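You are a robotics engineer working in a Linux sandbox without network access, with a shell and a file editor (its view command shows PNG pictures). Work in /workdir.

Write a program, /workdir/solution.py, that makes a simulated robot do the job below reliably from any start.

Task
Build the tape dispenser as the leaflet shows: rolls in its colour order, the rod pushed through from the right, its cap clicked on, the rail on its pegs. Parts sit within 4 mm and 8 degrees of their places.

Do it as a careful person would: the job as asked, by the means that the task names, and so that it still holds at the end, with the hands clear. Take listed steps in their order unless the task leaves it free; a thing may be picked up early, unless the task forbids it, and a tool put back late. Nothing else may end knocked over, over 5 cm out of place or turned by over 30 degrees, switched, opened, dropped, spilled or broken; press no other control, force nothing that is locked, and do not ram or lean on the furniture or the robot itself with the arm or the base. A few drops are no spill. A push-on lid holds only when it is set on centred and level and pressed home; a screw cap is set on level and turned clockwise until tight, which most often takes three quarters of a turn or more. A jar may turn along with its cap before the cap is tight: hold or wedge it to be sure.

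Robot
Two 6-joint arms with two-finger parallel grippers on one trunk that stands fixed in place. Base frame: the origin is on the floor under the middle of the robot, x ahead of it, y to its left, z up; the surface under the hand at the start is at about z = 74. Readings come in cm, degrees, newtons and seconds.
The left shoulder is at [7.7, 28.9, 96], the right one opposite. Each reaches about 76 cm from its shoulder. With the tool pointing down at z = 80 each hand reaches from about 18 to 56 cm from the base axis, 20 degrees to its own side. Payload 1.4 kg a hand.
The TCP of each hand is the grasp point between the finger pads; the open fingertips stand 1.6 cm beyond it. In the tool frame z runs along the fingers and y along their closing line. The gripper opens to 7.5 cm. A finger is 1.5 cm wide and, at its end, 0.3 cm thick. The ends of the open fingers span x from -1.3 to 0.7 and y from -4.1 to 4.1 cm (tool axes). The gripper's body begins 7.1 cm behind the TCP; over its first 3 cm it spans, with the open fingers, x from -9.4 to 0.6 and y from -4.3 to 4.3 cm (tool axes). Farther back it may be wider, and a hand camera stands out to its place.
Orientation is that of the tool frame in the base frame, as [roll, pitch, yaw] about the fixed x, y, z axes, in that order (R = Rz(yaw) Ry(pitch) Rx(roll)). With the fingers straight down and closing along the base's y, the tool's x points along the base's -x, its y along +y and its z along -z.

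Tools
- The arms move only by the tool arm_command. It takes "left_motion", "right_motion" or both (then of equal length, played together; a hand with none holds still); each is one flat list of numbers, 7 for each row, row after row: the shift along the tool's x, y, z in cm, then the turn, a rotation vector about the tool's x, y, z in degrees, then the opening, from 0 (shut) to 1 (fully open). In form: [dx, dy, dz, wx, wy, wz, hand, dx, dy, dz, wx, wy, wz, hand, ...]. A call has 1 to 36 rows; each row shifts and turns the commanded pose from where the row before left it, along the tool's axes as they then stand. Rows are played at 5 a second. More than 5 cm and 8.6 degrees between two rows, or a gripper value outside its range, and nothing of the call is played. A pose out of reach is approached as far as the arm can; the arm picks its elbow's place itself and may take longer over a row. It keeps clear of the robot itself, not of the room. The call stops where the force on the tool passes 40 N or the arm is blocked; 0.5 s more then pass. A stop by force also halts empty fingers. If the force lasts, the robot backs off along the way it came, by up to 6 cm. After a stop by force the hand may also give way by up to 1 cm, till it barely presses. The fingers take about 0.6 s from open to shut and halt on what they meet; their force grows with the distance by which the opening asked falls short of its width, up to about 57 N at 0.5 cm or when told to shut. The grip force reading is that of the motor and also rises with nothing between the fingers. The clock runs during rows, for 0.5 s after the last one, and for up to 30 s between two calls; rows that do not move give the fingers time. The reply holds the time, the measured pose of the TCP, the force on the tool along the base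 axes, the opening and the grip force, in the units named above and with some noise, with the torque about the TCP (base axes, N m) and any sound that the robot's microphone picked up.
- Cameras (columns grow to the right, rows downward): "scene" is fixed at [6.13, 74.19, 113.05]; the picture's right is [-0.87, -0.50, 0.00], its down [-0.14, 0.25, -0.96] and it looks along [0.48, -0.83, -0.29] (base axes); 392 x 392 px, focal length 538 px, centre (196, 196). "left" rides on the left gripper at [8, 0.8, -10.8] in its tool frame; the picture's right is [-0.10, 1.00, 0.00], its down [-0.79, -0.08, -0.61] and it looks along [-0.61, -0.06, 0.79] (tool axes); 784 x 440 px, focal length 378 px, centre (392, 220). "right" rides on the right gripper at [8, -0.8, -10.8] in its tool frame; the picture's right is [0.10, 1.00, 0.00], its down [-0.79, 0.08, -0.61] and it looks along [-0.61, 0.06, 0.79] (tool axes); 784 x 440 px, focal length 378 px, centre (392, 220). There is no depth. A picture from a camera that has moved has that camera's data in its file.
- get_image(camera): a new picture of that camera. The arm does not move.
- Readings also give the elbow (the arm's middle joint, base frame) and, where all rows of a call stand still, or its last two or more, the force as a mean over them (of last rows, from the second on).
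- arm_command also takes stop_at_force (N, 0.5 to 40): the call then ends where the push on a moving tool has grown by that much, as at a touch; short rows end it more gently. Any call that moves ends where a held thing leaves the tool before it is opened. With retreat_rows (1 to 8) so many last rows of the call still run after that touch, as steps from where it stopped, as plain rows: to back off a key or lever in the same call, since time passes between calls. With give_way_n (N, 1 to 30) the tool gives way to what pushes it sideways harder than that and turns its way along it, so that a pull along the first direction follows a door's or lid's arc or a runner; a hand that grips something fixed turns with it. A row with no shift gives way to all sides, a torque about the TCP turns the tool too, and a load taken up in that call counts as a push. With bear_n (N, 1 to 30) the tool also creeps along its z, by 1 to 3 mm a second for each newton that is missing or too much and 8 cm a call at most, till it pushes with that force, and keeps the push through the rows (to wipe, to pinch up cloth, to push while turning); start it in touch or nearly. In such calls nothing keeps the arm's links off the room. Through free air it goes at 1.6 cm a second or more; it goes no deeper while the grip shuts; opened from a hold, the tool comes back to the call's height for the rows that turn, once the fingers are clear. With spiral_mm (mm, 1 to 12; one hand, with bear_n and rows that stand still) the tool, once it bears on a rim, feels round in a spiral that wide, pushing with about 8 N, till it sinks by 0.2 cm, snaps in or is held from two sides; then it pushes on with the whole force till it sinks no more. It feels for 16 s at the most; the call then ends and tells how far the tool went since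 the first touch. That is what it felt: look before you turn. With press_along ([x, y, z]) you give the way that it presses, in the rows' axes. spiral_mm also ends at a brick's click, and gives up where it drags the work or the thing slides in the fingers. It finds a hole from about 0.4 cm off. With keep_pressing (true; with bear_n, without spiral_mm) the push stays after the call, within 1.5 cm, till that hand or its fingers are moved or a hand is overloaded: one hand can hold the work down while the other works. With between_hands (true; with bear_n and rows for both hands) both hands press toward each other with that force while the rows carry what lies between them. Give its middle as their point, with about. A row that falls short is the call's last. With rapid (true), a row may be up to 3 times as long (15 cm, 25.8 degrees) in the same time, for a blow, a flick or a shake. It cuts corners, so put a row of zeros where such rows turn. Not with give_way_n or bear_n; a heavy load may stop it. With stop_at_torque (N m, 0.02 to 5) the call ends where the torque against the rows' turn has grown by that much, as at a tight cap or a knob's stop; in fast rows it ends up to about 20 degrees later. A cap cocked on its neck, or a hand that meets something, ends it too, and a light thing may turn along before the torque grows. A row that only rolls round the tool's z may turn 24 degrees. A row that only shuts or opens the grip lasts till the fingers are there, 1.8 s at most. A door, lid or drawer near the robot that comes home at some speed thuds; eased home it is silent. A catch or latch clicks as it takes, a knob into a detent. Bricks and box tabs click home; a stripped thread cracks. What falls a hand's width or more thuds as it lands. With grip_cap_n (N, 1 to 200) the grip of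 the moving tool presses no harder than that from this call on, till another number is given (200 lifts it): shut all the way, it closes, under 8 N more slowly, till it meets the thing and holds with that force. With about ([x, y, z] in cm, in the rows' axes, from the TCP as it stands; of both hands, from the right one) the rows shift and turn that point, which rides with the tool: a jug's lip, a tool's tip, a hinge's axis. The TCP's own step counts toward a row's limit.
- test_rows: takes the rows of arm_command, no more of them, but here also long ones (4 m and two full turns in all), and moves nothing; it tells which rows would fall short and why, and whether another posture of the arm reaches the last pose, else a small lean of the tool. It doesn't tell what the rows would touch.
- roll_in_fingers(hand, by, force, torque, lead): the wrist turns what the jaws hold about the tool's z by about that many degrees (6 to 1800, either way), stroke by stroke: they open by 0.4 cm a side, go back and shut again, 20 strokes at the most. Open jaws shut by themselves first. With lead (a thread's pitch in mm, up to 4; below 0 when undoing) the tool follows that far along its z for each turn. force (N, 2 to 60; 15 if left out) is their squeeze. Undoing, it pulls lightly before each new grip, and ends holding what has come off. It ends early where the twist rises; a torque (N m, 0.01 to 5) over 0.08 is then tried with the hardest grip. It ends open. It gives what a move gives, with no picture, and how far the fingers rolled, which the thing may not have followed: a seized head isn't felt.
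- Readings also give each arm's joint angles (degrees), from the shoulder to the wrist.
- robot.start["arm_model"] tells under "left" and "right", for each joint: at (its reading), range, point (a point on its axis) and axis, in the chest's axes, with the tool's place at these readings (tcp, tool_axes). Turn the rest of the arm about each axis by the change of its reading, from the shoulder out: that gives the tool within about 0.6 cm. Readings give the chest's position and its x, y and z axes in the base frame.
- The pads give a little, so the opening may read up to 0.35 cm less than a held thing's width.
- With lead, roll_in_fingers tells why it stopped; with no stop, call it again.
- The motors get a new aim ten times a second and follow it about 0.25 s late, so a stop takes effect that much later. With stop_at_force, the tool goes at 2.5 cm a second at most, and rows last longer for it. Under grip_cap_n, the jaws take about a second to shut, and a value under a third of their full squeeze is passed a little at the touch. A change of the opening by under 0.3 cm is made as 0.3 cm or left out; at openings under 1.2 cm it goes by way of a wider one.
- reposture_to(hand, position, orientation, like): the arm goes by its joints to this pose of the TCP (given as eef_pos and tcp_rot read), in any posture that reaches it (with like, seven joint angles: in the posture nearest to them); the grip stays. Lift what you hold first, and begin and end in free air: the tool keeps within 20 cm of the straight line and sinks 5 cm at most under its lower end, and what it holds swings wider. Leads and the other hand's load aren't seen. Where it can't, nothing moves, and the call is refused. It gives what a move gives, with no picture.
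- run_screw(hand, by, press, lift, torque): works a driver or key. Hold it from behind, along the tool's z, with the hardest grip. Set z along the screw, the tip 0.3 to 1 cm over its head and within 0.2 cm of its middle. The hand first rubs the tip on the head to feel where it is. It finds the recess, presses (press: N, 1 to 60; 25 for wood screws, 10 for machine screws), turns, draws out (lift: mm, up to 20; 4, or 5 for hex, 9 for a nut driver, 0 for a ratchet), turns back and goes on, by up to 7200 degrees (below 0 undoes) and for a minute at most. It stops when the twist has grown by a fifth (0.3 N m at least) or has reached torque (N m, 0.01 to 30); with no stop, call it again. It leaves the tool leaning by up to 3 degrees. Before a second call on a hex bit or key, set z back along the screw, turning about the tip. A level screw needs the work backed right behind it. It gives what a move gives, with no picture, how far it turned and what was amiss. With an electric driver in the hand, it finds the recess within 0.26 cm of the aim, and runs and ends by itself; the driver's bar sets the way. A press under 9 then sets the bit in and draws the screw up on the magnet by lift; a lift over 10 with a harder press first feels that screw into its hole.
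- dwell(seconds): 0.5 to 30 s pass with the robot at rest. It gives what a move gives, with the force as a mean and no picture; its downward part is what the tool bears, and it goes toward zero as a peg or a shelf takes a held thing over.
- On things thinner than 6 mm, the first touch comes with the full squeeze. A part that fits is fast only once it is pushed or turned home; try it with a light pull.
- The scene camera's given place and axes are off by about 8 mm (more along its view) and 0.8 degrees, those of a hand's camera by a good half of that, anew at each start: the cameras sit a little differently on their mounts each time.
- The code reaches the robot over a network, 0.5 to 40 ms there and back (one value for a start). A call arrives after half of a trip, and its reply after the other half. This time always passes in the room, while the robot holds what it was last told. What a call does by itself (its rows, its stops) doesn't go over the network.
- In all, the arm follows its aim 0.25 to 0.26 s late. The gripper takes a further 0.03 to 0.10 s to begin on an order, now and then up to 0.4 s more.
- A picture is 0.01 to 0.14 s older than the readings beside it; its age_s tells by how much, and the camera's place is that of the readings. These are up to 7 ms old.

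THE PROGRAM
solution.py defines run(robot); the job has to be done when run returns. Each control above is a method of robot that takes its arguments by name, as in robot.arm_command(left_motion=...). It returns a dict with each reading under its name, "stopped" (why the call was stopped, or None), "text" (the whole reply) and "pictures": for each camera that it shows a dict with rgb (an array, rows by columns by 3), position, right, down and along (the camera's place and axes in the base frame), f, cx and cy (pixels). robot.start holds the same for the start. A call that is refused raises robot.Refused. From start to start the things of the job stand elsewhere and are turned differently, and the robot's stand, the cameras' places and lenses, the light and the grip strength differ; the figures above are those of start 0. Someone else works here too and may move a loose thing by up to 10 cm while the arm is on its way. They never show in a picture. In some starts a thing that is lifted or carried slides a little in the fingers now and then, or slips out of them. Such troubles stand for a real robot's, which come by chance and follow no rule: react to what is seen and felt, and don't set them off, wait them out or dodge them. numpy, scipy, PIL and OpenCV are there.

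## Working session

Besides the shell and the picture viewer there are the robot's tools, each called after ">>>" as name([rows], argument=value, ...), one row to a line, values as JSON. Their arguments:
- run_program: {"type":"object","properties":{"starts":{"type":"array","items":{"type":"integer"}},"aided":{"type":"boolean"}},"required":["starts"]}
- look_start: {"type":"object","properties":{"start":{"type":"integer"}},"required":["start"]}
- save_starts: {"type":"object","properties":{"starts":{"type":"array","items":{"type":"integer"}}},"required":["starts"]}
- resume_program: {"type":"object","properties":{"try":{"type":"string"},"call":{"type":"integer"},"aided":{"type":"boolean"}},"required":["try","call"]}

Start 0 reads:
time: 0.0
left_eef_pos: [31.32, 11.21, 97.53]
left_tcp_rot: [-179.4, -0.1, 179.7]
left_wrist_force: [-0.6, -0.1, 1.1]
left_ft_torque: [0.02, 0.02, -0.01]
left_gripper_width: 7.5
left_grip_force: 0.0
left_joint angles: [32.1, 17.3, 0.0, 85.7, 76.8, 89.5, 31.8]
left_elbow: [14.29, 24.8, 121.21]
right_eef_pos: [29.15, -16.22, 100.88]
right_tcp_rot: [179.6, -0.1, -180.0]
right_wrist_force: [-0.7, 0.4, 0.8]
right_ft_torque: [0.03, -0.01, 0.02]
right_gripper_width: 7.5
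right_grip_force: 0.0
right_joint angles: [26.4, 8.1, 0.0, 89.4, 82.5, 89.7, 26.3]
right_elbow: [11.1, -27.5, 122.12]
chest position: [0.01, 0.02, 95.98]
chest axes: [[1.0, 0.0, 0.0], [0.0, 1.0, 0.0], [0.0, 0.0, 1.0]]
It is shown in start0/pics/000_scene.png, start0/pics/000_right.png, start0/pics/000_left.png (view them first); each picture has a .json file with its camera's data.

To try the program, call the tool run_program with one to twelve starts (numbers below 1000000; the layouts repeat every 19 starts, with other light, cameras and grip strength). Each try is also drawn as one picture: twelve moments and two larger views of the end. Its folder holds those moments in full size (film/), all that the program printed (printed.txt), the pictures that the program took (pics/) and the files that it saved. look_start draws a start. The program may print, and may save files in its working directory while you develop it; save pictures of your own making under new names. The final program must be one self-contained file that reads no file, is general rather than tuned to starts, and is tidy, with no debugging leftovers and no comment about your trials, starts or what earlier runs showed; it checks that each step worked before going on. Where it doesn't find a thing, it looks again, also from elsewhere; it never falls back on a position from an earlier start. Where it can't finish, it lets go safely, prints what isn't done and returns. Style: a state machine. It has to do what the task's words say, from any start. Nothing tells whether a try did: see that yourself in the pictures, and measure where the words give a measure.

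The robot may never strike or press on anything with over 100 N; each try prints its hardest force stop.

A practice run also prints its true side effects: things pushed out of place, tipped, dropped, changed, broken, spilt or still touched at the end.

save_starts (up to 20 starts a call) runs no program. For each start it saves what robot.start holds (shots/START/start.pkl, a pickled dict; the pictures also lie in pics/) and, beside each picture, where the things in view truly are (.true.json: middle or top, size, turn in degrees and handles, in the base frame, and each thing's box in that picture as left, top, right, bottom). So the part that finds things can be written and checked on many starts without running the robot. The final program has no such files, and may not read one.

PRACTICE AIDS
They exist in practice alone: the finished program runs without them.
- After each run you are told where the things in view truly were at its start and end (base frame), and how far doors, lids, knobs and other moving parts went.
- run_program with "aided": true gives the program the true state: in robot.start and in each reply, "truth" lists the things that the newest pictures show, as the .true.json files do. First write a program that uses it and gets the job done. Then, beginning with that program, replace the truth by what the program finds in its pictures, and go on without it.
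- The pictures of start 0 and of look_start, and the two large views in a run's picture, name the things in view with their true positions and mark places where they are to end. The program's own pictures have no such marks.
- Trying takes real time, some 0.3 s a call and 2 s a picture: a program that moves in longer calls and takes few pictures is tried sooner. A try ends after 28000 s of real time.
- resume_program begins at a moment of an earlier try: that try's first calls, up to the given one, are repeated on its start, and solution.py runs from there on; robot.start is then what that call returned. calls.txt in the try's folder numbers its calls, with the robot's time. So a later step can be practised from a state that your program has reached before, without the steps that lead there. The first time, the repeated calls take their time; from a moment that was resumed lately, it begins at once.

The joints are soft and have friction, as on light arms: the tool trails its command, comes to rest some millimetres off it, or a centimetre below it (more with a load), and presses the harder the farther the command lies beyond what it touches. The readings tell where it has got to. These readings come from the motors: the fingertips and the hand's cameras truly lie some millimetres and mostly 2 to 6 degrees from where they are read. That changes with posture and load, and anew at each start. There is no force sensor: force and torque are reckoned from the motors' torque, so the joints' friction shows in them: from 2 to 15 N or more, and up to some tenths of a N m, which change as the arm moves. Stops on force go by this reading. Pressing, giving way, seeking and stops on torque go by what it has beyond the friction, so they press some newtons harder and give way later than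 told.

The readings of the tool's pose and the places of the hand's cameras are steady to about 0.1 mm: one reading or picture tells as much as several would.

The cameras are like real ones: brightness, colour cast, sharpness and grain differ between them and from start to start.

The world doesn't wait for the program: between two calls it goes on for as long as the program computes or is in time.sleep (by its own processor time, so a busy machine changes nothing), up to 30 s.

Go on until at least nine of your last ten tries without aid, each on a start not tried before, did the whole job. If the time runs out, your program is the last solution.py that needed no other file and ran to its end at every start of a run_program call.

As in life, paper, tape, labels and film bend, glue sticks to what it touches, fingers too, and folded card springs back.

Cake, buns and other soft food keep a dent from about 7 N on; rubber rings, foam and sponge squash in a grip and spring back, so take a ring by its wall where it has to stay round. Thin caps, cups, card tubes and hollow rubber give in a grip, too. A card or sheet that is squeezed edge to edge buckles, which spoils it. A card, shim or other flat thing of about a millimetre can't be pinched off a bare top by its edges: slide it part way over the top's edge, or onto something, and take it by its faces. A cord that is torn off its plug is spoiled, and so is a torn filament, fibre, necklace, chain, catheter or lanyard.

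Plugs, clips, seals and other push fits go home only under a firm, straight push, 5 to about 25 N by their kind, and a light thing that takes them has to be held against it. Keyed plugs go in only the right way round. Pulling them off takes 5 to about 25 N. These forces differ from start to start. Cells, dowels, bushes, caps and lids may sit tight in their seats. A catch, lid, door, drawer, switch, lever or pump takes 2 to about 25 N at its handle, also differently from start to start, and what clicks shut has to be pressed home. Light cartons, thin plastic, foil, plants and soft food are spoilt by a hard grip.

```bash
cd /workdir; ls -laR . | head -50; nproc; free -g; python3 -V
```

```text
.:
total 16
drwxr-xr-x  4 agent agent 4096 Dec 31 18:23 .
drwxr-xr-x 22 root  root  4096 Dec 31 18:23 ..
drwxr-xr-x  2 agent agent 4096 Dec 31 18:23 pics
drwxr-xr-x  3 agent agent 4096 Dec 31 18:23 start0

./pics:
total 8
drwxr-xr-x 2 agent agent 4096 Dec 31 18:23 .
drwxr-xr-x 4 agent agent 4096 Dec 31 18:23 ..

./start0:
total 12
drwxr-xr-x 3 agent agent 4096 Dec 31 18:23 .
drwxr-xr-x 4 agent agent 4096 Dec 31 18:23 ..
drwxr-xr-x 2 agent agent 4096 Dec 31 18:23 pics

./start0/pics:
total 1336
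drwxr-xr-x 2 agent agent   4096 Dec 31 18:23 .
drwxr-xr-x 3 agent agent   4096 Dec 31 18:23 ..
-rw-r--r-- 1 agent agent    198 Jan  1  1970 000_left.json
-rw-r--r-- 1 agent agent 523882 Jan  1  1970 000_left.png
-rw-r--r-- 1 agent agent    197 Jan  1  1970 000_right.json
-rw-r--r-- 1 agent agent 523893 Jan  1  1970 000_right.png
-rw-r--r-- 1 agent agent    196 Jan  1  1970 000_scene.json
-rw-r--r-- 1 agent agent 296541 Jan  1  1970 000_scene.png
2
               total        used        free      shared  buff/cache   available
Mem:               3           0           3           0           0           3
Swap:              0           0           0
Python 3.13.15
```

View /workdir/start0/pics/000_scene.png

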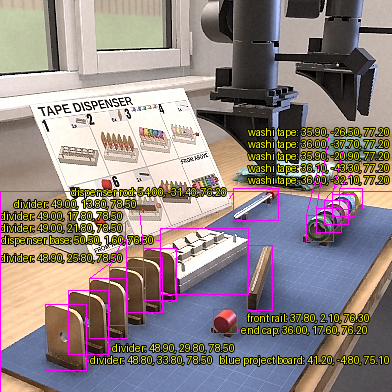

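View /workdir/start0/pics/000_right.png

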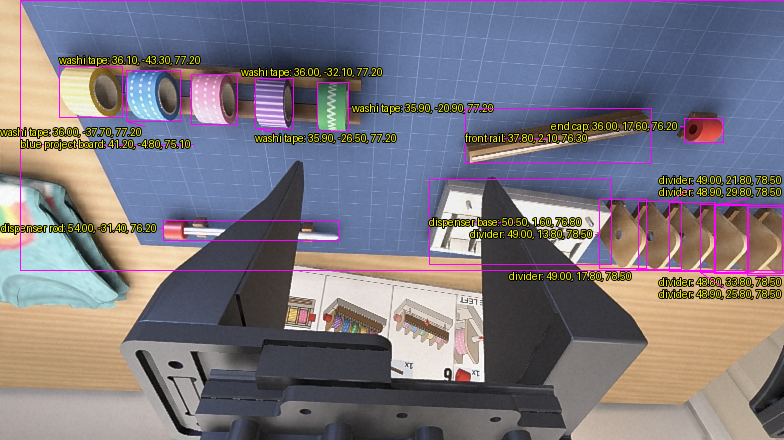

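View /workdir/start0/pics/000_left.png

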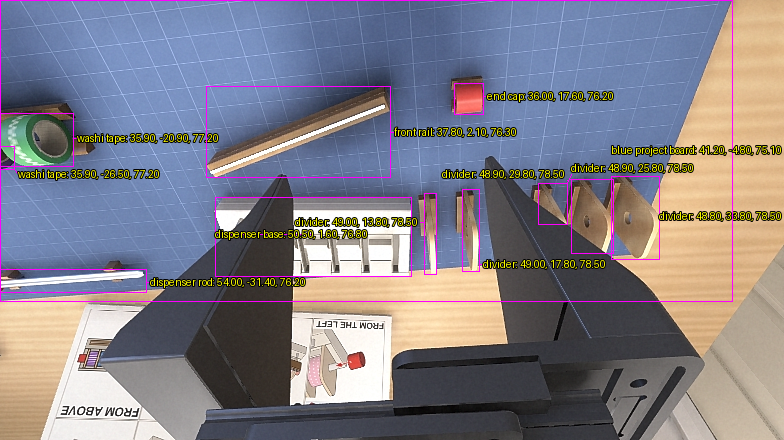

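>>> save_starts(starts=[0,1,2,3,4,5,6,7,8,9,10,11,12,13,14,15,16,17,18])

```text
shots/0: start.pkl, pics/000_scene.true.json, pics/000_right.true.json, pics/000_left.true.json
shots/1: start.pkl, pics/000_scene.true.json, pics/000_right.true.json, pics/000_left.true.json
shots/2: start.pkl, pics/000_scene.true.json, pics/000_right.true.json, pics/000_left.true.json
shots/3: start.pkl, pics/000_scene.true.json, pics/000_right.true.json, pics/000_left.true.json
shots/4: start.pkl, pics/000_scene.true.json, pics/000_right.true.json, pics/000_left.true.json
shots/5: start.pkl, pics/000_scene.true.json, pics/000_right.true.json, pics/000_left.true.json
shots/6: start.pkl, pics/000_scene.true.json, pics/000_right.true.json, pics/000_left.true.json
shots/7: start.pkl, pics/000_scene.true.json, pics/000_right.true.json, pics/000_left.true.json
shots/8: start.pkl, pics/000_scene.true.json, pics/000_right.true.json, pics/000_left.true.json
shots/9: start.pkl, pics/000_scene.true.json, pics/000_right.true.json, pics/000_left.true.json
shots/10: start.pkl, pics/000_scene.true.json, pics/000_right.true.json, pics/000_left.true.json
shots/11: start.pkl, pics/000_scene.true.json, pics/000_right.true.json, pics/000_left.true.json
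shots/12: start.pkl, pics/000_scene.true.json, pics/000_right.true.json, pics/000_left.true.json
shots/13: start.pkl, pics/000_scene.true.json, pics/000_right.true.json, pics/000_left.true.json
shots/14: start.pkl, pics/000_scene.true.json, pics/000_right.true.json, pics/000_left.true.json
shots/15: start.pkl, pics/000_scene.true.json, pics/000_right.true.json, pics/000_left.true.json
shots/16: start.pkl, pics/000_scene.true.json, pics/000_right.true.json, pics/000_left.true.json
shots/17: start.pkl, pics/000_scene.true.json, pics/000_right.true.json, pics/000_left.true.json
shots/18: start.pkl, pics/000_scene.true.json, pics/000_right.true.json, pics/000_left.true.json
```

```bash
cd /workdir; cat start0/pics/*.json; ls -R shots | head -30
```

```text
{"position": [23.44, 12.16, 108.32], "right": [0.1022, 0.9947, -0.0105], "down": [0.7871, -0.0744, 0.6123], "along": [0.6083, -0.0708, -0.7905], "f": 378.3, "cx": 392.0, "cy": 220.0, "age_s": 0.034}{"position": [21.24, -17.19, 111.83], "right": [-0.0975, 0.9952, 0.0065], "down": [0.7873, 0.0731, 0.6122], "along": [0.6088, 0.0649, -0.7906], "f": 378.3, "cx": 392.0, "cy": 220.0, "age_s": 0.044}{"position": [6.13, 74.19, 113.05], "right": [-0.8653, -0.5012, 0.0], "down": [-0.1445, 0.2494, -0.9576], "along": [0.4799, -0.8286, -0.2882], "f": 538.5, "cx": 196.0, "cy": 196.0, "age_s": 0.055}shots:
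0
1
10
11
12
13
14
15
16
17
18
2
3
4
5
6
7
8
9

shots/0:
pics
start.pkl

shots/0/pics:
000_left.json
000_left.png
000_left.true.json
000_right.json
```

```bash
cd /workdir; cat shots/0/pics/000_scene.true.json; echo; python3 -c "
import pickle
d=pickle.load(open('shots/0/start.pkl','rb'))
for k,v in d.items():
    if k=='pictures':
        for c,p in v.items(): print(c,{a:(b if a!='rgb' else b.shape) for a,b in p.items()})
    else: print(k,':',v)
"
```

```text
{"time_s": 0.0, "things": [{"name": "dispenser base", "centre": [50.5, 1.6, 76.8], "size": [20.0, 9.6, 4.1], "yaw": -95.0, "tilt": 0, "foot_top_z": [74.8, 78.9], "box": [160, 228, 248, 294]}, {"name": "divider", "centre": [48.8, 33.8, 78.5], "size": [0.5, 5.6, 7.4], "yaw": -89.0, "tilt": 0, "foot_top_z": [74.8, 82.2], "box": [45, 304, 86, 370]}, {"name": "divider", "centre": [48.9, 29.8, 78.5], "size": [0.5, 5.6, 7.4], "yaw": -89.0, "tilt": 0, "foot_top_z": [74.8, 82.2], "box": [68, 290, 108, 354]}, {"name": "divider", "centre": [48.9, 25.8, 78.5], "size": [0.5, 5.6, 7.4], "yaw": -89.0, "tilt": 0, "foot_top_z": [74.8, 82.2], "box": [89, 278, 127, 338]}, {"name": "divider", "centre": [49.0, 21.8, 78.5], "size": [0.5, 5.6, 7.4], "yaw": -89.0, "tilt": 0, "foot_top_z": [74.8, 82.2], "box": [109, 267, 145, 325]}, {"name": "divider", "centre": [49.0, 17.8, 78.5], "size": [0.5, 5.6, 7.4], "yaw": -89.0, "tilt": 0, "foot_top_z": [74.8, 82.2], "box": [126, 257, 162, 312]}, {"name": "divider", "centre": [49.0, 13.8, 78.5], "size": [0.5, 5.6, 7.4], "yaw": -89.0, "tilt": 0, "foot_top_z": [74.8, 82.2], "box": [143, 248, 176, 300]}, {"name": "washi tape", "centre": [36.0, -32.1, 77.2], "size": [4.4, 4.4, 2.5], "yaw": -176.0, "tilt": 90, "foot_top_z": [75.0, 79.4], "box": [324, 200, 348, 224]}, {"name": "washi tape", "centre":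 [36.1, -43.3, 77.2], "size": [4.4, 4.4, 2.5], "yaw": -176.0, "tilt": 90, "foot_top_z": [75.0, 79.4], "box": [339, 188, 362, 209]}, {"name": "washi tape", "centre": [35.9, -20.9, 77.2], "size": [4.4, 4.4, 2.5], "yaw": -176.0, "tilt": 90, "foot_top_z": [75.0, 79.4], "box": [306, 215, 333, 241]}, {"name": "washi tape", "centre": [36.0, -37.7, 77.2], "size": [4.4, 4.4, 2.5], "yaw": -176.0, "tilt": 90, "foot_top_z": [75.0, 79.4], "box": [332, 194, 355, 216]}, {"name": "washi tape", "centre": [35.9, -26.5, 77.2], "size": [4.4, 4.4, 2.5], "yaw": -176.0, "tilt": 90, "foot_top_z": [75.0, 79.4], "box": [316, 208, 341, 232]}, {"name": "dispenser rod", "centre": [54.0, -31.4, 76.2], "size": [2.4, 2.4, 21.4], "yaw": -96.0, "tilt": 90, "foot_top_z": [75.0, 77.4], "box": [233, 188, 278, 220]}, {"name": "front rail", "centre": [37.8, 2.1, 76.3], "size": [18.0, 1.4, 3.0], "yaw": 106.0, "tilt": 0, "foot_top_z": [74.8, 77.8], "box": [247, 245, 272, 310]}, {"name": "end cap", "centre": [36.0, 17.6, 76.2], "size": [2.4, 2.4, 2.2], "yaw": -89.0, "tilt": 89, "foot_top_z": [75.0, 77.4], "box": [213, 309, 237, 333]}, {"name": "blue project board", "centre": [41.2, -4.8, 75.1], "size": [86.0, 34.0, 2.2], "yaw": -89.0, "tilt": 0, "foot_top_z": [74.0, 76.2], "box": [0, 191, 392, 392]}]}
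stopped : None
text : time: 0.0
left_eef_pos: [31.32, 11.21, 97.53]
left_tcp_rot: [-179.4, -0.1, 179.7]
left_wrist_force: [-0.6, -0.1, 1.1]
left_ft_torque: [0.02, 0.02, -0.01]
left_gripper_width: 7.5
left_grip_force: 0.0
left_joint angles: [32.1, 17.3, 0.0, 85.7, 76.8, 89.5, 31.8]
left_elbow: [14.29, 24.8, 121.21]
right_eef_pos: [29.15, -16.22, 100.88]
right_tcp_rot: [179.6, -0.1, -180.0]
right_wrist_force: [-0.7, 0.4, 0.8]
right_ft_torque: [0.03, -0.01, 0.02]
right_gripper_width: 7.5
right_grip_force: 0.0
right_joint angles: [26.4, 8.1, 0.0, 89.4, 82.5, 89.7, 26.3]
right_elbow: [11.1, -27.5, 122.12]
chest position: [0.01, 0.02, 95.98]
chest axes: [[1.0, 0.0, 0.0], [0.0, 1.0, 0.0], [0.0, 0.0, 1.0]]
time : 0.0
left_eef_pos : [31.32, 11.21, 97.53]
left_tcp_rot : [-179.4, -0.1, 179.7]
left_wrist_force : [-0.6, -0.1, 1.1]
left_ft_torque : [0.02, 0.02, -0.01]
left_gripper_width : 7.5
left_grip_force : 0.0
left_joint angles : [32.1, 17.3, 0.0, 85.7, 76.8, 89.5, 31.8]
left_elbow : [14.29, 24.8, 121.21]
right_eef_pos : [29.15, -16.22, 100.88]
right_tcp_rot : [179.6, -0.1, -180.0]
right_wrist_force : [-0.7, 0.4, 0.8]
right_ft_torque : [0.03, -0.01, 0.02]
right_gripper_width : 7.5
right_grip_force : 0.0
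right_joint angles : [26.4, 8.1, 0.0, 89.4, 82.5, 89.7, 26.3]
right_elbow : [11.1, -27.5, 122.12]
chest position : [0.01, 0.02, 95.98]
chest axes : [[1.0, 0.0, 0.0], [0.0, 1.0, 0.0], [0.0, 0.0, 1.0]]
scene {'position': array([  6.13,  74.19, 113.05]), 'right': array([-0.8653, -0.5012,  0.    ]), 'down': array([-0.1445,  0.2494, -0.9576]), 'along': array([ 0.4799, -0.8286, -0.2882]), 'f': 538.5, 'cx': 196.0, 'cy': 196.0, 'age_s': 0.055, 'rgb': (392, 392, 3)}
right {'position': array([ 21.24, -17.19, 111.83]), 'right': array([-0.0975,  0.9952,  0.0065]), 'down': array([0.7873, 0.0731, 0.6122]), 'along': array([ 0.6088,  0.0649, -0.7906]), 'f': 378.3, 'cx': 392.0, 'cy': 220.0, 'age_s': 0.044, 'rgb': (440, 784, 3)}
left {'position': array([ 23.44,  12.16, 108.32]), 'right': array([ 0.1022,  0.9947, -0.0105]), 'down': array([ 0.7871, -0.0744,  0.6123]), 'along': array([ 0.6083, -0.0708, -0.7905]), 'f': 378.3, 'cx': 392.0, 'cy': 220.0, 'age_s': 0.034, 'rgb': (440, 784, 3)}
arm_model : {'left': {'at': [32.07, 17.29, 0.0, 85.69, 76.75, 89.46, 31.79], 'range': [[-148.0, 173.0], [-88.0, 118.0], [0.0, 0.0], [2.0, 175.0], [-88.0, 88.0], [2.0, 178.0], [-118.0, 118.0]], 'point': [[6.0, 30.0, -4.09], [7.69, 28.94, 0.0], [7.69, 28.94, 0.0], [14.34, 24.77, 25.21], [35.72, 11.38, 25.55], [39.09, 9.27, 18.17], [35.74, 11.33, 14.62]], 'axis': [[0.0, 0.0, -1.0], [0.5309, 0.8474, 0.0], [0.0, 0.0, 0.0], [0.5309, 0.8474, 0.0], [0.5309, 0.8474, 0.0], [0.8474, -0.5309, 0.0046], [0.0011, 0.0104, 0.9999]], 'slides': [False, False, False, False, False, False, False], 'tcp': [31.33, 11.21, 1.53], 'tool_axes': [[-1.0, 0.0049, 0.001], [0.0049, 0.9999, -0.0104], [-0.0011, -0.0104, -0.9999]]}, 'right': {'at': [26.36, 8.05, 0.0, 89.39, 82.46, 89.65, 26.35], 'range': [[-148.0, 173.0], [-88.0, 118.0], [0.0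, 0.0], [2.0, 175.0], [-88.0, 88.0], [2.0, 178.0], [-118.0, 118.0]], 'point': [[6.0, -30.0, -4.09], [7.79, -29.11, 0.0], [7.79, -29.11, 0.0], [11.11, -27.47, 26.14], [33.57, -16.34, 28.92], [37.12, -14.58, 21.52], [33.58, -16.31, 17.99]], 'axis': [[0.0, 0.0, 1.0], [-0.444, 0.896, 0.0], [0.0, 0.0, 0.0], [-0.444, 0.896, 0.0], [-0.444, 0.896, 0.0], [-0.896, -0.444, -0.0018], [-0.0011, 0.0062, -1.0]], 'slides': [False, False, False, False, False, False, False], 'tcp': [29.16, -16.23, 4.89], 'tool_axes': [[-1.0, -0.0002, 0.0011], [-0.0002, 1.0, 0.0062], [-0.0011, 0.0062, -1.0]]}}
```

View /workdir/shots/0/pics/000_scene.png

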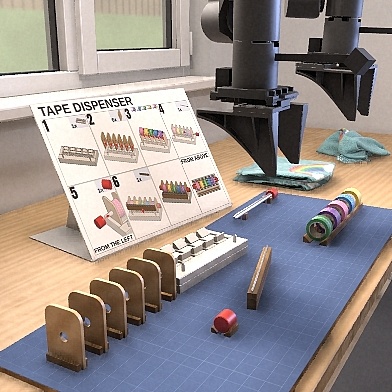

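```bash
cd /workdir; mkdir -p v; cat > mont.py <<'E'
import sys
from PIL import Image, ImageDraw
def mont(files,out,cols,scale=1.0,labels=None):
    ims=[Image.open(f).convert('RGB') if isinstance(f,str) else f for f in files]
    ims=[i.resize((int(i.width*scale),int(i.height*scale)),Image.LANCZOS) for i in ims]
    w=max(i.width for i in ims);h=max(i.height for i in ims)
    rows=(len(ims)+cols-1)//cols
    M=Image.new('RGB',(w*cols,h*rows))
    for k,i in enumerate(ims):
        M.paste(i,((k%cols)*w,(k//cols)*h))
        if labels: ImageDraw.Draw(M).text(((k%cols)*w+3,(k//cols)*h+3),str(labels[k]),fill=(255,0,0))
    M.save(out)
if __name__=='__main__':
    fs=sys.argv[4:]
    mont(fs,sys.argv[1],int(sys.argv[2]),float(sys.argv[3]),[f.split('/')[-1] for f in fs])
E
python3 -c "
from mont import mont
mont([f'shots/{i}/pics/000_scene.png' for i in range(19)],'v/scenes.png',5,1.0,list(range(19)))
"
python3 - <<'E'
import json,pickle
for s in range(19):
    th={}
    allt=[]
    for c in ['scene','left','right']:
        for t in json.load(open(f'shots/{s}/pics/000_{c}.true.json'))['things']:
            k=(t['name'],tuple(t['centre']))
            th[k]=t
    d=pickle.load(open(f'shots/{s}/start.pkl','rb'))
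    print('--',s,d['left_eef_pos'],d['right_eef_pos'],d['chest position'], d['pictures']['scene']['position'], d['pictures']['scene']['f'], d['pictures']['left']['f'])
    by={}
    for k,t in th.items(): by.setdefault(t['name'],[]).append(t)
    for n,l in by.items():
        l.sort(key=lambda t:t['centre'][1])
        print('  ',n,len(l),l[0]['centre'],l[-1]['centre'] if len(l)>1 else '',l[0]['size'],l[0]['yaw'])
E
```

```text
-- 0 [31.32, 11.21, 97.53] [29.15, -16.22, 100.88] [0.01, 0.02, 95.98] [  6.13  74.19 113.05] 538.5 378.3
   dispenser base 1 [50.5, 1.6, 76.8]  [20.0, 9.6, 4.1] -95.0
   divider 6 [49.0, 13.8, 78.5] [48.8, 33.8, 78.5] [0.5, 5.6, 7.4] -89.0
   washi tape 5 [36.1, -43.3, 77.2] [35.9, -20.9, 77.2] [4.4, 4.4, 2.5] -176.0
   dispenser rod 1 [54.0, -31.4, 76.2]  [2.4, 2.4, 21.4] -96.0
   front rail 1 [37.8, 2.1, 76.3]  [18.0, 1.4, 3.0] 106.0
   end cap 1 [36.0, 17.6, 76.2]  [2.4, 2.4, 2.2] -89.0
   blue project board 1 [41.2, -4.8, 75.1]  [86.0, 34.0, 2.2] -89.0
-- 1 [27.42, 44.72, 102.88] [29.91, -14.6, 100.69] [-0.01, -0.01, 96.01] [  1.58  17.86 179.79] 445.3 378.3
   dispenser base 1 [38.3, -3.0, 76.8]  [20.0, 9.6, 4.1] 150.0
   divider 6 [40.1, 15.0, 78.5] [40.3, 35.0, 78.5] [0.5, 5.6, 7.4] -91.0
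   washi tape 5 [25.8, -41.7, 77.2] [26.1, -19.3, 77.2] [4.4, 4.4, 2.5] 178.0
   dispenser rod 1 [43.9, -30.3, 76.2]  [2.4, 2.4, 21.4] -95.0
   front rail 1 [23.3, -1.8, 76.3]  [18.0, 1.4, 3.0] -91.0
   end cap 1 [27.1, 19.2, 76.2]  [2.4, 2.4, 2.2] -91.0
   blue project board 1 [31.8, -3.4, 75.1]  [86.0, 34.0, 2.2] -91.0
-- 2 [30.02, 25.55, 101.12] [27.22, -3.03, 97.44] [-0.01, 0.01, 96.0] [  8.01  92.01 128.13] 453.4 378.3
   dispenser base 1 [42.4, 16.4, 76.8]  [20.0, 9.6, 4.1] -110.0
   divider 6 [40.0, 32.1, 78.5] [40.0, 52.1, 78.5] [0.5, 5.6, 7.4] -90.0
   washi tape 5 [26.4, -24.8, 77.2] [26.4, -2.4, 77.2] [4.4, 4.4, 2.5] -180.0
   dispenser rod 1 [44.4, -13.1, 76.2]  [2.4, 2.4, 21.4] -98.0
   front rail 1 [26.1, 11.8, 76.3]  [18.0, 1.4, 3.0] 60.0
   end cap 1 [27.0, 36.1, 76.2]  [2.4, 2.4, 2.2] -90.0
   blue project board 1 [32.0, 13.6, 75.1]  [86.0, 34.0, 2.2] -90.0
-- 3 [31.61, 10.66, 97.54] [36.08, -21.95, 97.46] [0.01, -0.02, 95.99] [ -2.97 -77.04 125.07] 423.2 378.3
   dispenser base 1 [36.9, -11.3, 76.8]  [20.0, 9.6, 4.1] -90.0
   divider 6 [41.5, 16.0, 78.5] [41.7, 36.0, 78.5] [0.5, 5.6, 7.4] -90.0
   washi tape 5 [27.6, -40.8, 77.2] [27.8, -18.4, 77.2] [4.4, 4.4, 2.5] 175.0
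   dispenser rod 1 [45.7, -29.3, 76.2]  [2.4, 2.4, 21.4] -92.0
   front rail 1 [24.0, 4.9, 76.3]  [18.0, 1.4, 3.0] -59.0
   end cap 1 [28.6, 20.0, 76.2]  [2.4, 2.4, 2.2] -90.0
   blue project board 1 [33.4, -2.5, 75.1]  [86.0, 34.0, 2.2] -90.0
-- 4 [23.39, 49.94, 97.27] [26.93, -5.26, 97.43] [0.01, -0.01, 95.98] [  16.51 -102.65  140.11] 538.5 378.3
   dispenser base 1 [53.1, 7.2, 76.8]  [20.0, 9.6, 4.1] 103.0
   divider 6 [49.6, 26.9, 78.5] [49.4, 46.9, 78.5] [0.5, 5.6, 7.4] -90.0
   washi tape 5 [36.5, -30.1, 77.2] [36.4, -7.7, 77.2] [4.4, 4.4, 2.5] 178.0
   dispenser rod 1 [54.4, -18.2, 76.2]  [2.4, 2.4, 21.4] -98.0
   front rail 1 [35.0, 18.8, 76.3]  [18.0, 1.4, 3.0] -69.0
   end cap 1 [36.5, 30.8, 76.2]  [2.4, 2.4, 2.2] -90.0
   blue project board 1 [41.7, 8.4, 75.1]  [86.0, 34.0, 2.2] -90.0
-- 5 [26.86, 45.28, 97.17] [30.29, -13.72, 97.41] [0.0, -0.0, 96.0] [ -9.79 -76.13 108.19] 381.4 378.3
   dispenser base 1 [49.4, 2.8, 76.8]  [20.0, 9.6, 4.1] -178.0
   divider 6 [49.4, 13.1, 78.5] [49.0, 33.1, 78.5] [0.5, 5.6, 7.4] -89.0
   washi tape 5 [37.0, -44.0, 77.2] [36.6, -21.7, 77.2] [4.4, 4.4, 2.5] -175.0
   dispenser rod 1 [54.8, -32.0, 76.2]  [2.4, 2.4, 21.4] -94.0
   front rail 1 [32.9, -9.7, 76.3]  [18.0, 1.4, 3.0] -89.0
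   end cap 1 [36.3, 16.8, 76.2]  [2.4, 2.4, 2.2] -89.0
   blue project board 1 [41.7, -5.5, 75.1]  [86.0, 34.0, 2.2] -89.0
-- 6 [31.36, 24.07, 102.91] [26.95, -3.46, 97.5] [-0.02, 0.01, 96.01] [ -6.7  120.49 127.49] 538.5 378.3
   dispenser base 1 [37.6, 14.1, 76.8]  [20.0, 9.6, 4.1] -144.0
   divider 6 [41.2, 26.6, 78.5] [41.3, 46.6, 78.5] [0.5, 5.6, 7.4] -90.0
   washi tape 5 [27.2, -30.2, 77.2] [27.4, -7.8, 77.2] [4.4, 4.4, 2.5] -178.0
   dispenser rod 1 [45.3, -18.6, 76.2]  [2.4, 2.4, 21.4] -93.0
   front rail 1 [22.9, 21.3, 76.3]  [18.0, 1.4, 3.0] -99.0
   end cap 1 [28.2, 30.7, 76.2]  [2.4, 2.4, 2.2] -90.0
   blue project board 1 [33.0, 8.2, 75.1]  [86.0, 34.0, 2.2] -90.0
-- 7 [26.34, 6.81, 100.08] [33.22, -21.23, 97.33] [0.0, 0.0, 95.99] [  2.53  73.03 124.21] 422.6 378.3
   dispenser base 1 [38.0, -2.9, 76.8]  [20.0, 9.6, 4.1] -90.0
   divider 6 [40.6, 14.1, 78.5] [40.5, 34.1, 78.5] [0.5, 5.6, 7.4] -90.0
   washi tape 5 [27.4, -42.9, 77.2] [27.3, -20.5, 77.2] [4.4, 4.4, 2.5] -180.0
   dispenser rod 1 [45.4, -31.1, 76.2]  [2.4, 2.4, 21.4] -91.0
   front rail 1 [29.2, -2.7, 76.3]  [18.0, 1.4, 3.0] 92.0
   end cap 1 [27.6, 18.0, 76.2]  [2.4, 2.4, 2.2] -90.0
   blue project board 1 [32.7, -4.5, 75.1]  [86.0, 34.0, 2.2] -90.0
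-- 8 [34.62, 19.34, 97.42] [31.19, -12.17, 97.44] [0.0, 0.01, 96.01] [  1.54  81.02 110.08] 414.8 378.3
   dispenser base 1 [34.9, 4.6, 76.8]  [20.0, 9.6, 4.1] 97.0
   divider 6 [39.8, 18.8, 78.5] [39.3, 38.8, 78.5] [0.5, 5.6, 7.4] -88.0
   washi tape 5 [27.8, -38.4, 77.2] [27.2, -16.0, 77.2] [4.4, 4.4, 2.5] -177.0
   dispenser rod 1 [45.5, -26.2, 76.2]  [2.4, 2.4, 21.4] -90.0
   front rail 1 [21.7, 11.1, 76.3]  [18.0, 1.4, 3.0] 61.0
   end cap 1 [26.7, 22.5, 76.2]  [2.4, 2.4, 2.2] -88.0
   blue project board 1 [32.3, 0.1, 75.1]  [86.0, 34.0, 2.2] -88.0
-- 9 [31.04, 11.77, 97.49] [29.81, -14.87, 101.94] [0.01, -0.0, 95.99] [  1.83 154.08 134.58] 538.5 378.3
   dispenser base 1 [44.4, 1.4, 76.8]  [20.0, 9.6, 4.1] -131.0
   divider 6 [46.0, 18.9, 78.5] [45.8, 38.9, 78.5] [0.5, 5.6, 7.4] -89.0
   washi tape 5 [33.1, -38.2, 77.2] [32.8, -15.8, 77.2] [4.4, 4.4, 2.5] -180.0
   dispenser rod 1 [50.9, -26.3, 76.2]  [2.4, 2.4, 21.4] -93.0
   front rail 1 [27.4, 3.7, 76.3]  [18.0, 1.4, 3.0] 122.0
   end cap 1 [32.9, 22.7, 76.2]  [2.4, 2.4, 2.2] -89.0
   blue project board 1 [38.2, 0.3, 75.1]  [86.0, 34.0, 2.2] -89.0
-- 10 [31.2, 11.68, 97.52] [31.99, -9.73, 97.47] [0.01, 0.01, 95.98] [ 13.02 -81.01 114.64] 499.3 378.3
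   dispenser base 1 [47.5, 2.9, 76.8]  [20.0, 9.6, 4.1] 99.0
   divider 6 [44.1, 19.9, 78.5] [44.1, 39.9, 78.5] [0.5, 5.6, 7.4] -90.0
   washi tape 5 [30.7, -37.1, 77.2] [30.7, -14.7, 77.2] [4.4, 4.4, 2.5] 179.0
   dispenser rod 1 [48.7, -25.3, 76.2]  [2.4, 2.4, 21.4] -98.0
   front rail 1 [29.7, -7.5, 76.3]  [18.0, 1.4, 3.0] -11.0
   end cap 1 [31.1, 23.8, 76.2]  [2.4, 2.4, 2.2] -90.0
   blue project board 1 [36.1, 1.3, 75.1]  [86.0, 34.0, 2.2] -90.0
-- 11 [32.76, 22.18, 97.28] [26.05, -7.78, 97.28] [-0.01, -0.0, 96.01] [ -0.43  85.68 108.54] 406.9 378.3
   dispenser base 1 [38.6, 6.0, 76.8]  [20.0, 9.6, 4.1] -90.0
   divider 6 [41.3, 23.0, 78.5] [41.3, 43.0, 78.5] [0.5, 5.6, 7.4] -90.0
   washi tape 5 [27.7, -33.9, 77.2] [27.8, -11.5, 77.2] [4.4, 4.4, 2.5] -180.0
   dispenser rod 1 [45.7, -22.2, 76.2]  [2.4, 2.4, 21.4] -91.0
   front rail 1 [23.0, 17.5, 76.3]  [18.0, 1.4, 3.0] -81.0
   end cap 1 [28.3, 27.0, 76.2]  [2.4, 2.4, 2.2] -90.0
   blue project board 1 [33.3, 4.5, 75.1]  [86.0, 34.0, 2.2] -90.0
-- 12 [28.77, 16.77, 99.77] [24.75, -11.34, 102.77] [0.0, 0.0, 96.0] [ 12.72  83.88 111.74] 538.5 378.3
   dispenser base 1 [37.3, 4.7, 76.8]  [20.0, 9.6, 4.1] -23.0
   divider 6 [40.3, 18.1, 78.5] [40.2, 38.1, 78.5] [0.5, 5.6, 7.4] -90.0
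   washi tape 5 [27.1, -38.9, 77.2] [27.0, -16.5, 77.2] [4.4, 4.4, 2.5] -178.0
   dispenser rod 1 [45.0, -27.1, 76.2]  [2.4, 2.4, 21.4] -93.0
   front rail 1 [21.4, -5.8, 76.3]  [18.0, 1.4, 3.0] -97.0
   end cap 1 [27.3, 22.0, 76.2]  [2.4, 2.4, 2.2] -90.0
   blue project board 1 [32.4, -0.5, 75.1]  [86.0, 34.0, 2.2] -90.0
-- 13 [30.33, 25.09, 100.01] [27.05, -2.72, 99.81] [-0.0, 0.0, 95.99] [  8.58  91.23 119.8 ] 452.6 378.3
   dispenser base 1 [34.2, 10.3, 76.8]  [20.0, 9.6, 4.1] 125.0
   divider 6 [38.6, 28.8, 78.5] [38.5, 48.8, 78.5] [0.5, 5.6, 7.4] -90.0
   washi tape 5 [25.1, -28.1, 77.2] [25.1, -5.7, 77.2] [4.4, 4.4, 2.5] 179.0
   dispenser rod 1 [43.1, -16.4, 76.2]  [2.4, 2.4, 21.4] -92.0
   front rail 1 [22.1, 11.8, 76.3]  [18.0, 1.4, 3.0] -90.0
   end cap 1 [25.6, 32.8, 76.2]  [2.4, 2.4, 2.2] -90.0
   blue project board 1 [30.6, 10.3, 75.1]  [86.0, 34.0, 2.2] -90.0
-- 14 [28.47, 42.97, 100.51] [35.99, -23.6, 97.44] [-0.0, 0.01, 95.99] [  2.88 -87.07 122.6 ] 426.9 378.3
   dispenser base 1 [43.4, -3.4, 76.8]  [20.0, 9.6, 4.1] 103.0
   divider 6 [40.6, 10.1, 78.5] [40.6, 30.1, 78.5] [0.5, 5.6, 7.4] -90.0
   washi tape 5 [27.1, -46.8, 77.2] [27.1, -24.4, 77.2] [4.4, 4.4, 2.5] -178.0
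   dispenser rod 1 [45.1, -35.1, 76.2]  [2.4, 2.4, 21.4] -98.0
   front rail 1 [24.5, -2.9, 76.3]  [18.0, 1.4, 3.0] 66.0
   end cap 1 [27.6, 14.1, 76.2]  [2.4, 2.4, 2.2] -90.0
   blue project board 1 [32.6, -8.4, 75.1]  [86.0, 34.0, 2.2] -90.0
-- 15 [19.29, 52.26, 101.81] [27.27, 1.1, 97.56] [-0.0, -0.0, 96.01] [ 20.25  98.43 114.2 ] 514.9 378.3
   dispenser base 1 [37.6, 13.8, 76.8]  [20.0, 9.6, 4.1] 99.0
   divider 6 [40.2, 31.6, 78.5] [40.2, 51.6, 78.5] [0.5, 5.6, 7.4] -90.0
   washi tape 5 [26.8, -25.3, 77.2] [26.8, -2.9, 77.2] [4.4, 4.4, 2.5] 179.0
   dispenser rod 1 [44.8, -13.6, 76.2]  [2.4, 2.4, 21.4] -93.0
   front rail 1 [21.2, 14.3, 76.3]  [18.0, 1.4, 3.0] -64.0
   end cap 1 [27.2, 35.6, 76.2]  [2.4, 2.4, 2.2] -90.0
   blue project board 1 [32.2, 13.1, 75.1]  [86.0, 34.0, 2.2] -90.0
-- 16 [32.93, 26.79, 102.25] [26.76, -4.76, 97.5] [-0.01, -0.02, 96.0] [ 19.65  93.81 117.25] 495.0 378.3
   dispenser base 1 [39.3, 12.4, 76.8]  [20.0, 9.6, 4.1] -75.0
   divider 6 [39.4, 28.9, 78.5] [38.9, 48.8, 78.5] [0.5, 5.6, 7.4] -89.0
   washi tape 5 [27.4, -28.4, 77.2] [26.8, -6.0, 77.2] [4.4, 4.4, 2.5] -179.0
   dispenser rod 1 [45.1, -16.2, 76.2]  [2.4, 2.4, 21.4] -94.0
   front rail 1 [26.3, 6.3, 76.3]  [18.0, 1.4, 3.0] 97.0
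   end cap 1 [26.3, 32.5, 76.2]  [2.4, 2.4, 2.2] -89.0
   blue project board 1 [31.9, 10.2, 75.1]  [86.0, 34.0, 2.2] -89.0
-- 17 [28.6, 42.45, 97.18] [27.73, -18.54, 100.81] [0.0, -0.01, 96.02] [-48.89 139.04 125.99] 538.5 378.3
   dispenser base 1 [43.2, -5.8, 76.8]  [20.0, 9.6, 4.1] 71.0
   divider 6 [45.9, 9.0, 78.5] [45.6, 29.0, 78.5] [0.5, 5.6, 7.4] -89.0
   washi tape 5 [33.0, -48.0, 77.2] [32.8, -25.6, 77.2] [4.4, 4.4, 2.5] -179.0
   dispenser rod 1 [50.9, -36.1, 76.2]  [2.4, 2.4, 21.4] -93.0
   front rail 1 [31.7, -11.7, 76.3]  [18.0, 1.4, 3.0] -93.0
   end cap 1 [32.8, 12.9, 76.2]  [2.4, 2.4, 2.2] -89.0
   blue project board 1 [38.1, -9.6, 75.1]  [86.0, 34.0, 2.2] -89.0
-- 18 [29.51, 40.88, 97.12] [32.08, -23.11, 101.12] [-0.02, -0.01, 96.0] [ -5.25 -86.17 121.63] 432.9 378.3
   dispenser base 1 [43.8, -12.8, 76.8]  [20.0, 9.6, 4.1] -91.0
   divider 6 [40.8, 9.1, 78.5] [41.0, 29.1, 78.5] [0.5, 5.6, 7.4] -91.0
   washi tape 5 [26.8, -47.7, 77.2] [27.0, -25.3, 77.2] [4.4, 4.4, 2.5] 175.0
   dispenser rod 1 [44.9, -36.2, 76.2]  [2.4, 2.4, 21.4] -98.0
   front rail 1 [21.9, -6.3, 76.3]  [18.0, 1.4, 3.0] 102.0
   end cap 1 [27.9, 13.2, 76.2]  [2.4, 2.4, 2.2] -91.0
   blue project board 1 [32.7, -9.3, 75.1]  [86.0, 34.0, 2.2] -91.0
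```

View /workdir/v/scenes.png

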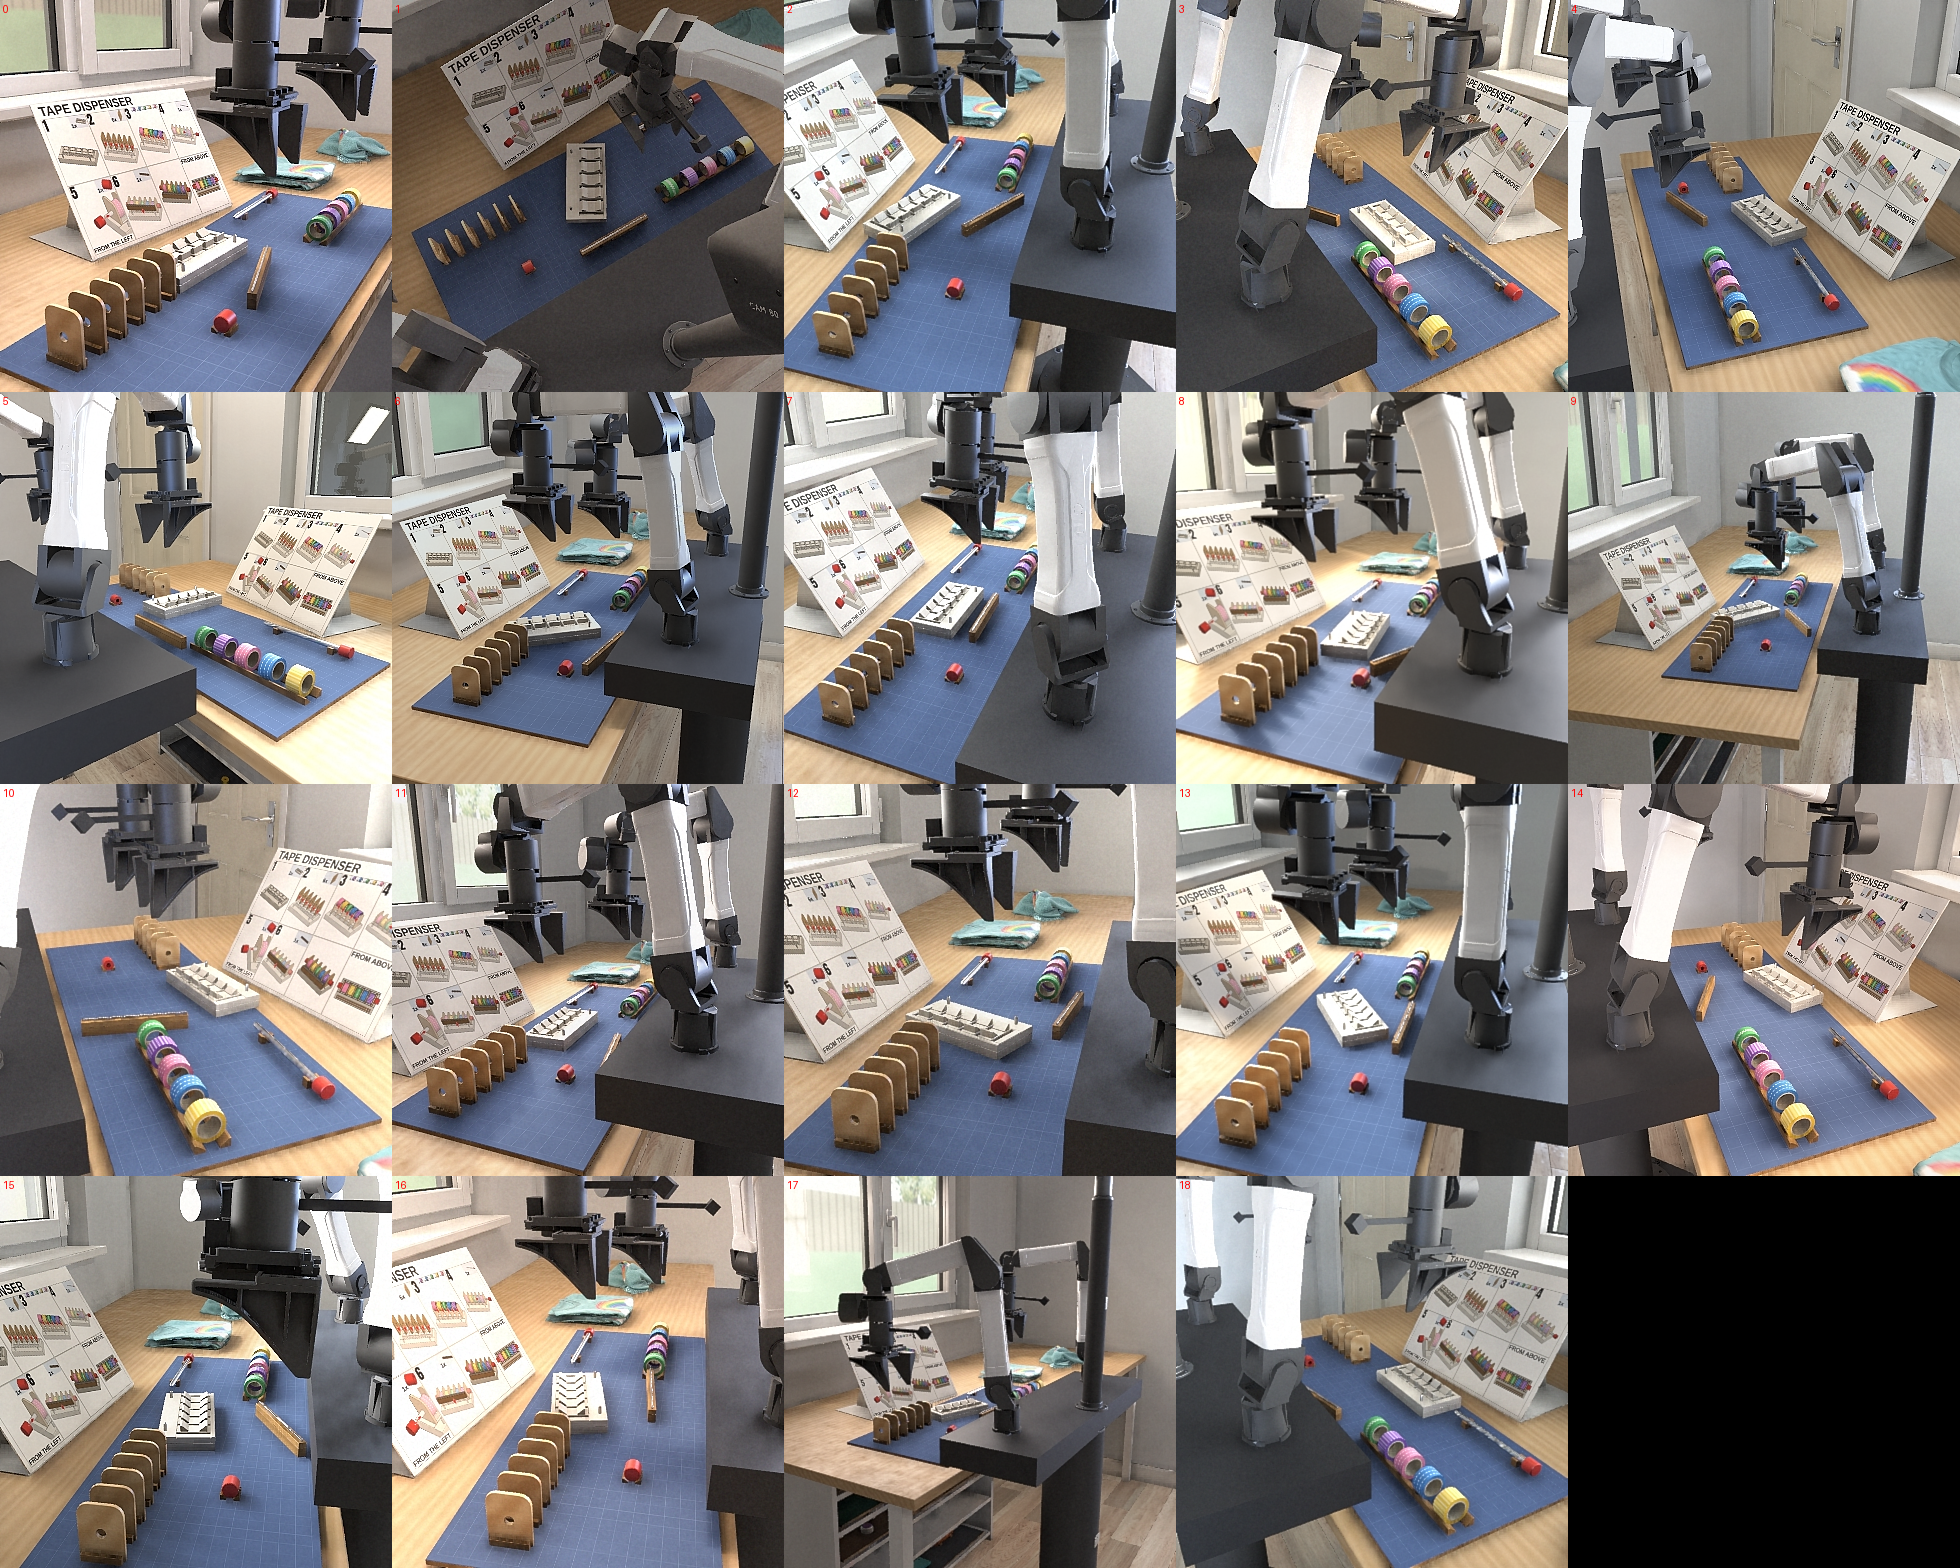

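>>> look_start(start=1)

```text
time: 0.0
left_eef_pos: [27.42, 44.72, 102.88]
left_tcp_rot: [179.2, 0.1, -179.7]
left_wrist_force: [-0.2, 0.4, 0.1]
left_ft_torque: [0.02, 0.02, -0.01]
left_gripper_width: 7.5
left_grip_force: 0.1
left_joint angles: [-29.4, 6.0, 0.0, 87.2, 86.4, 90.6, -29.1]
left_elbow: [10.11, 32.3, 122.3]
right_eef_pos: [29.91, -14.6, 100.69]
right_tcp_rot: [179.5, -0.2, -179.7]
right_wrist_force: [0.3, 0.5, -0.5]
right_ft_torque: [0.02, -0.01, 0.03]
right_gripper_width: 7.5
right_grip_force: 0.0
right_joint angles: [28.3, 11.2, 0.0, 86.2, 82.5, 89.5, 28.0]
right_elbow: [12.29, -26.6, 121.9]
chest position: [-0.01, -0.01, 96.01]
chest axes: [[1.0, 0.0, 0.0], [0.0, 1.0, 0.0], [0.0, 0.0, 1.0]]
pictures: runs/002_start1/pics/000_scene.png, runs/002_start1/pics/000_right.png, runs/002_start1/pics/000_left.png
```

```bash
cd /workdir; python3 -c "
from mont import mont
mont([f'shots/{i}/pics/000_{c}.png' for i in [1,3,4,5,12,13] for c in ['right','left']],'v/hands.png',2,1.0)
"; ls; ls pics
```

```text
mont.py
pics
runs
shots
start0
v
```

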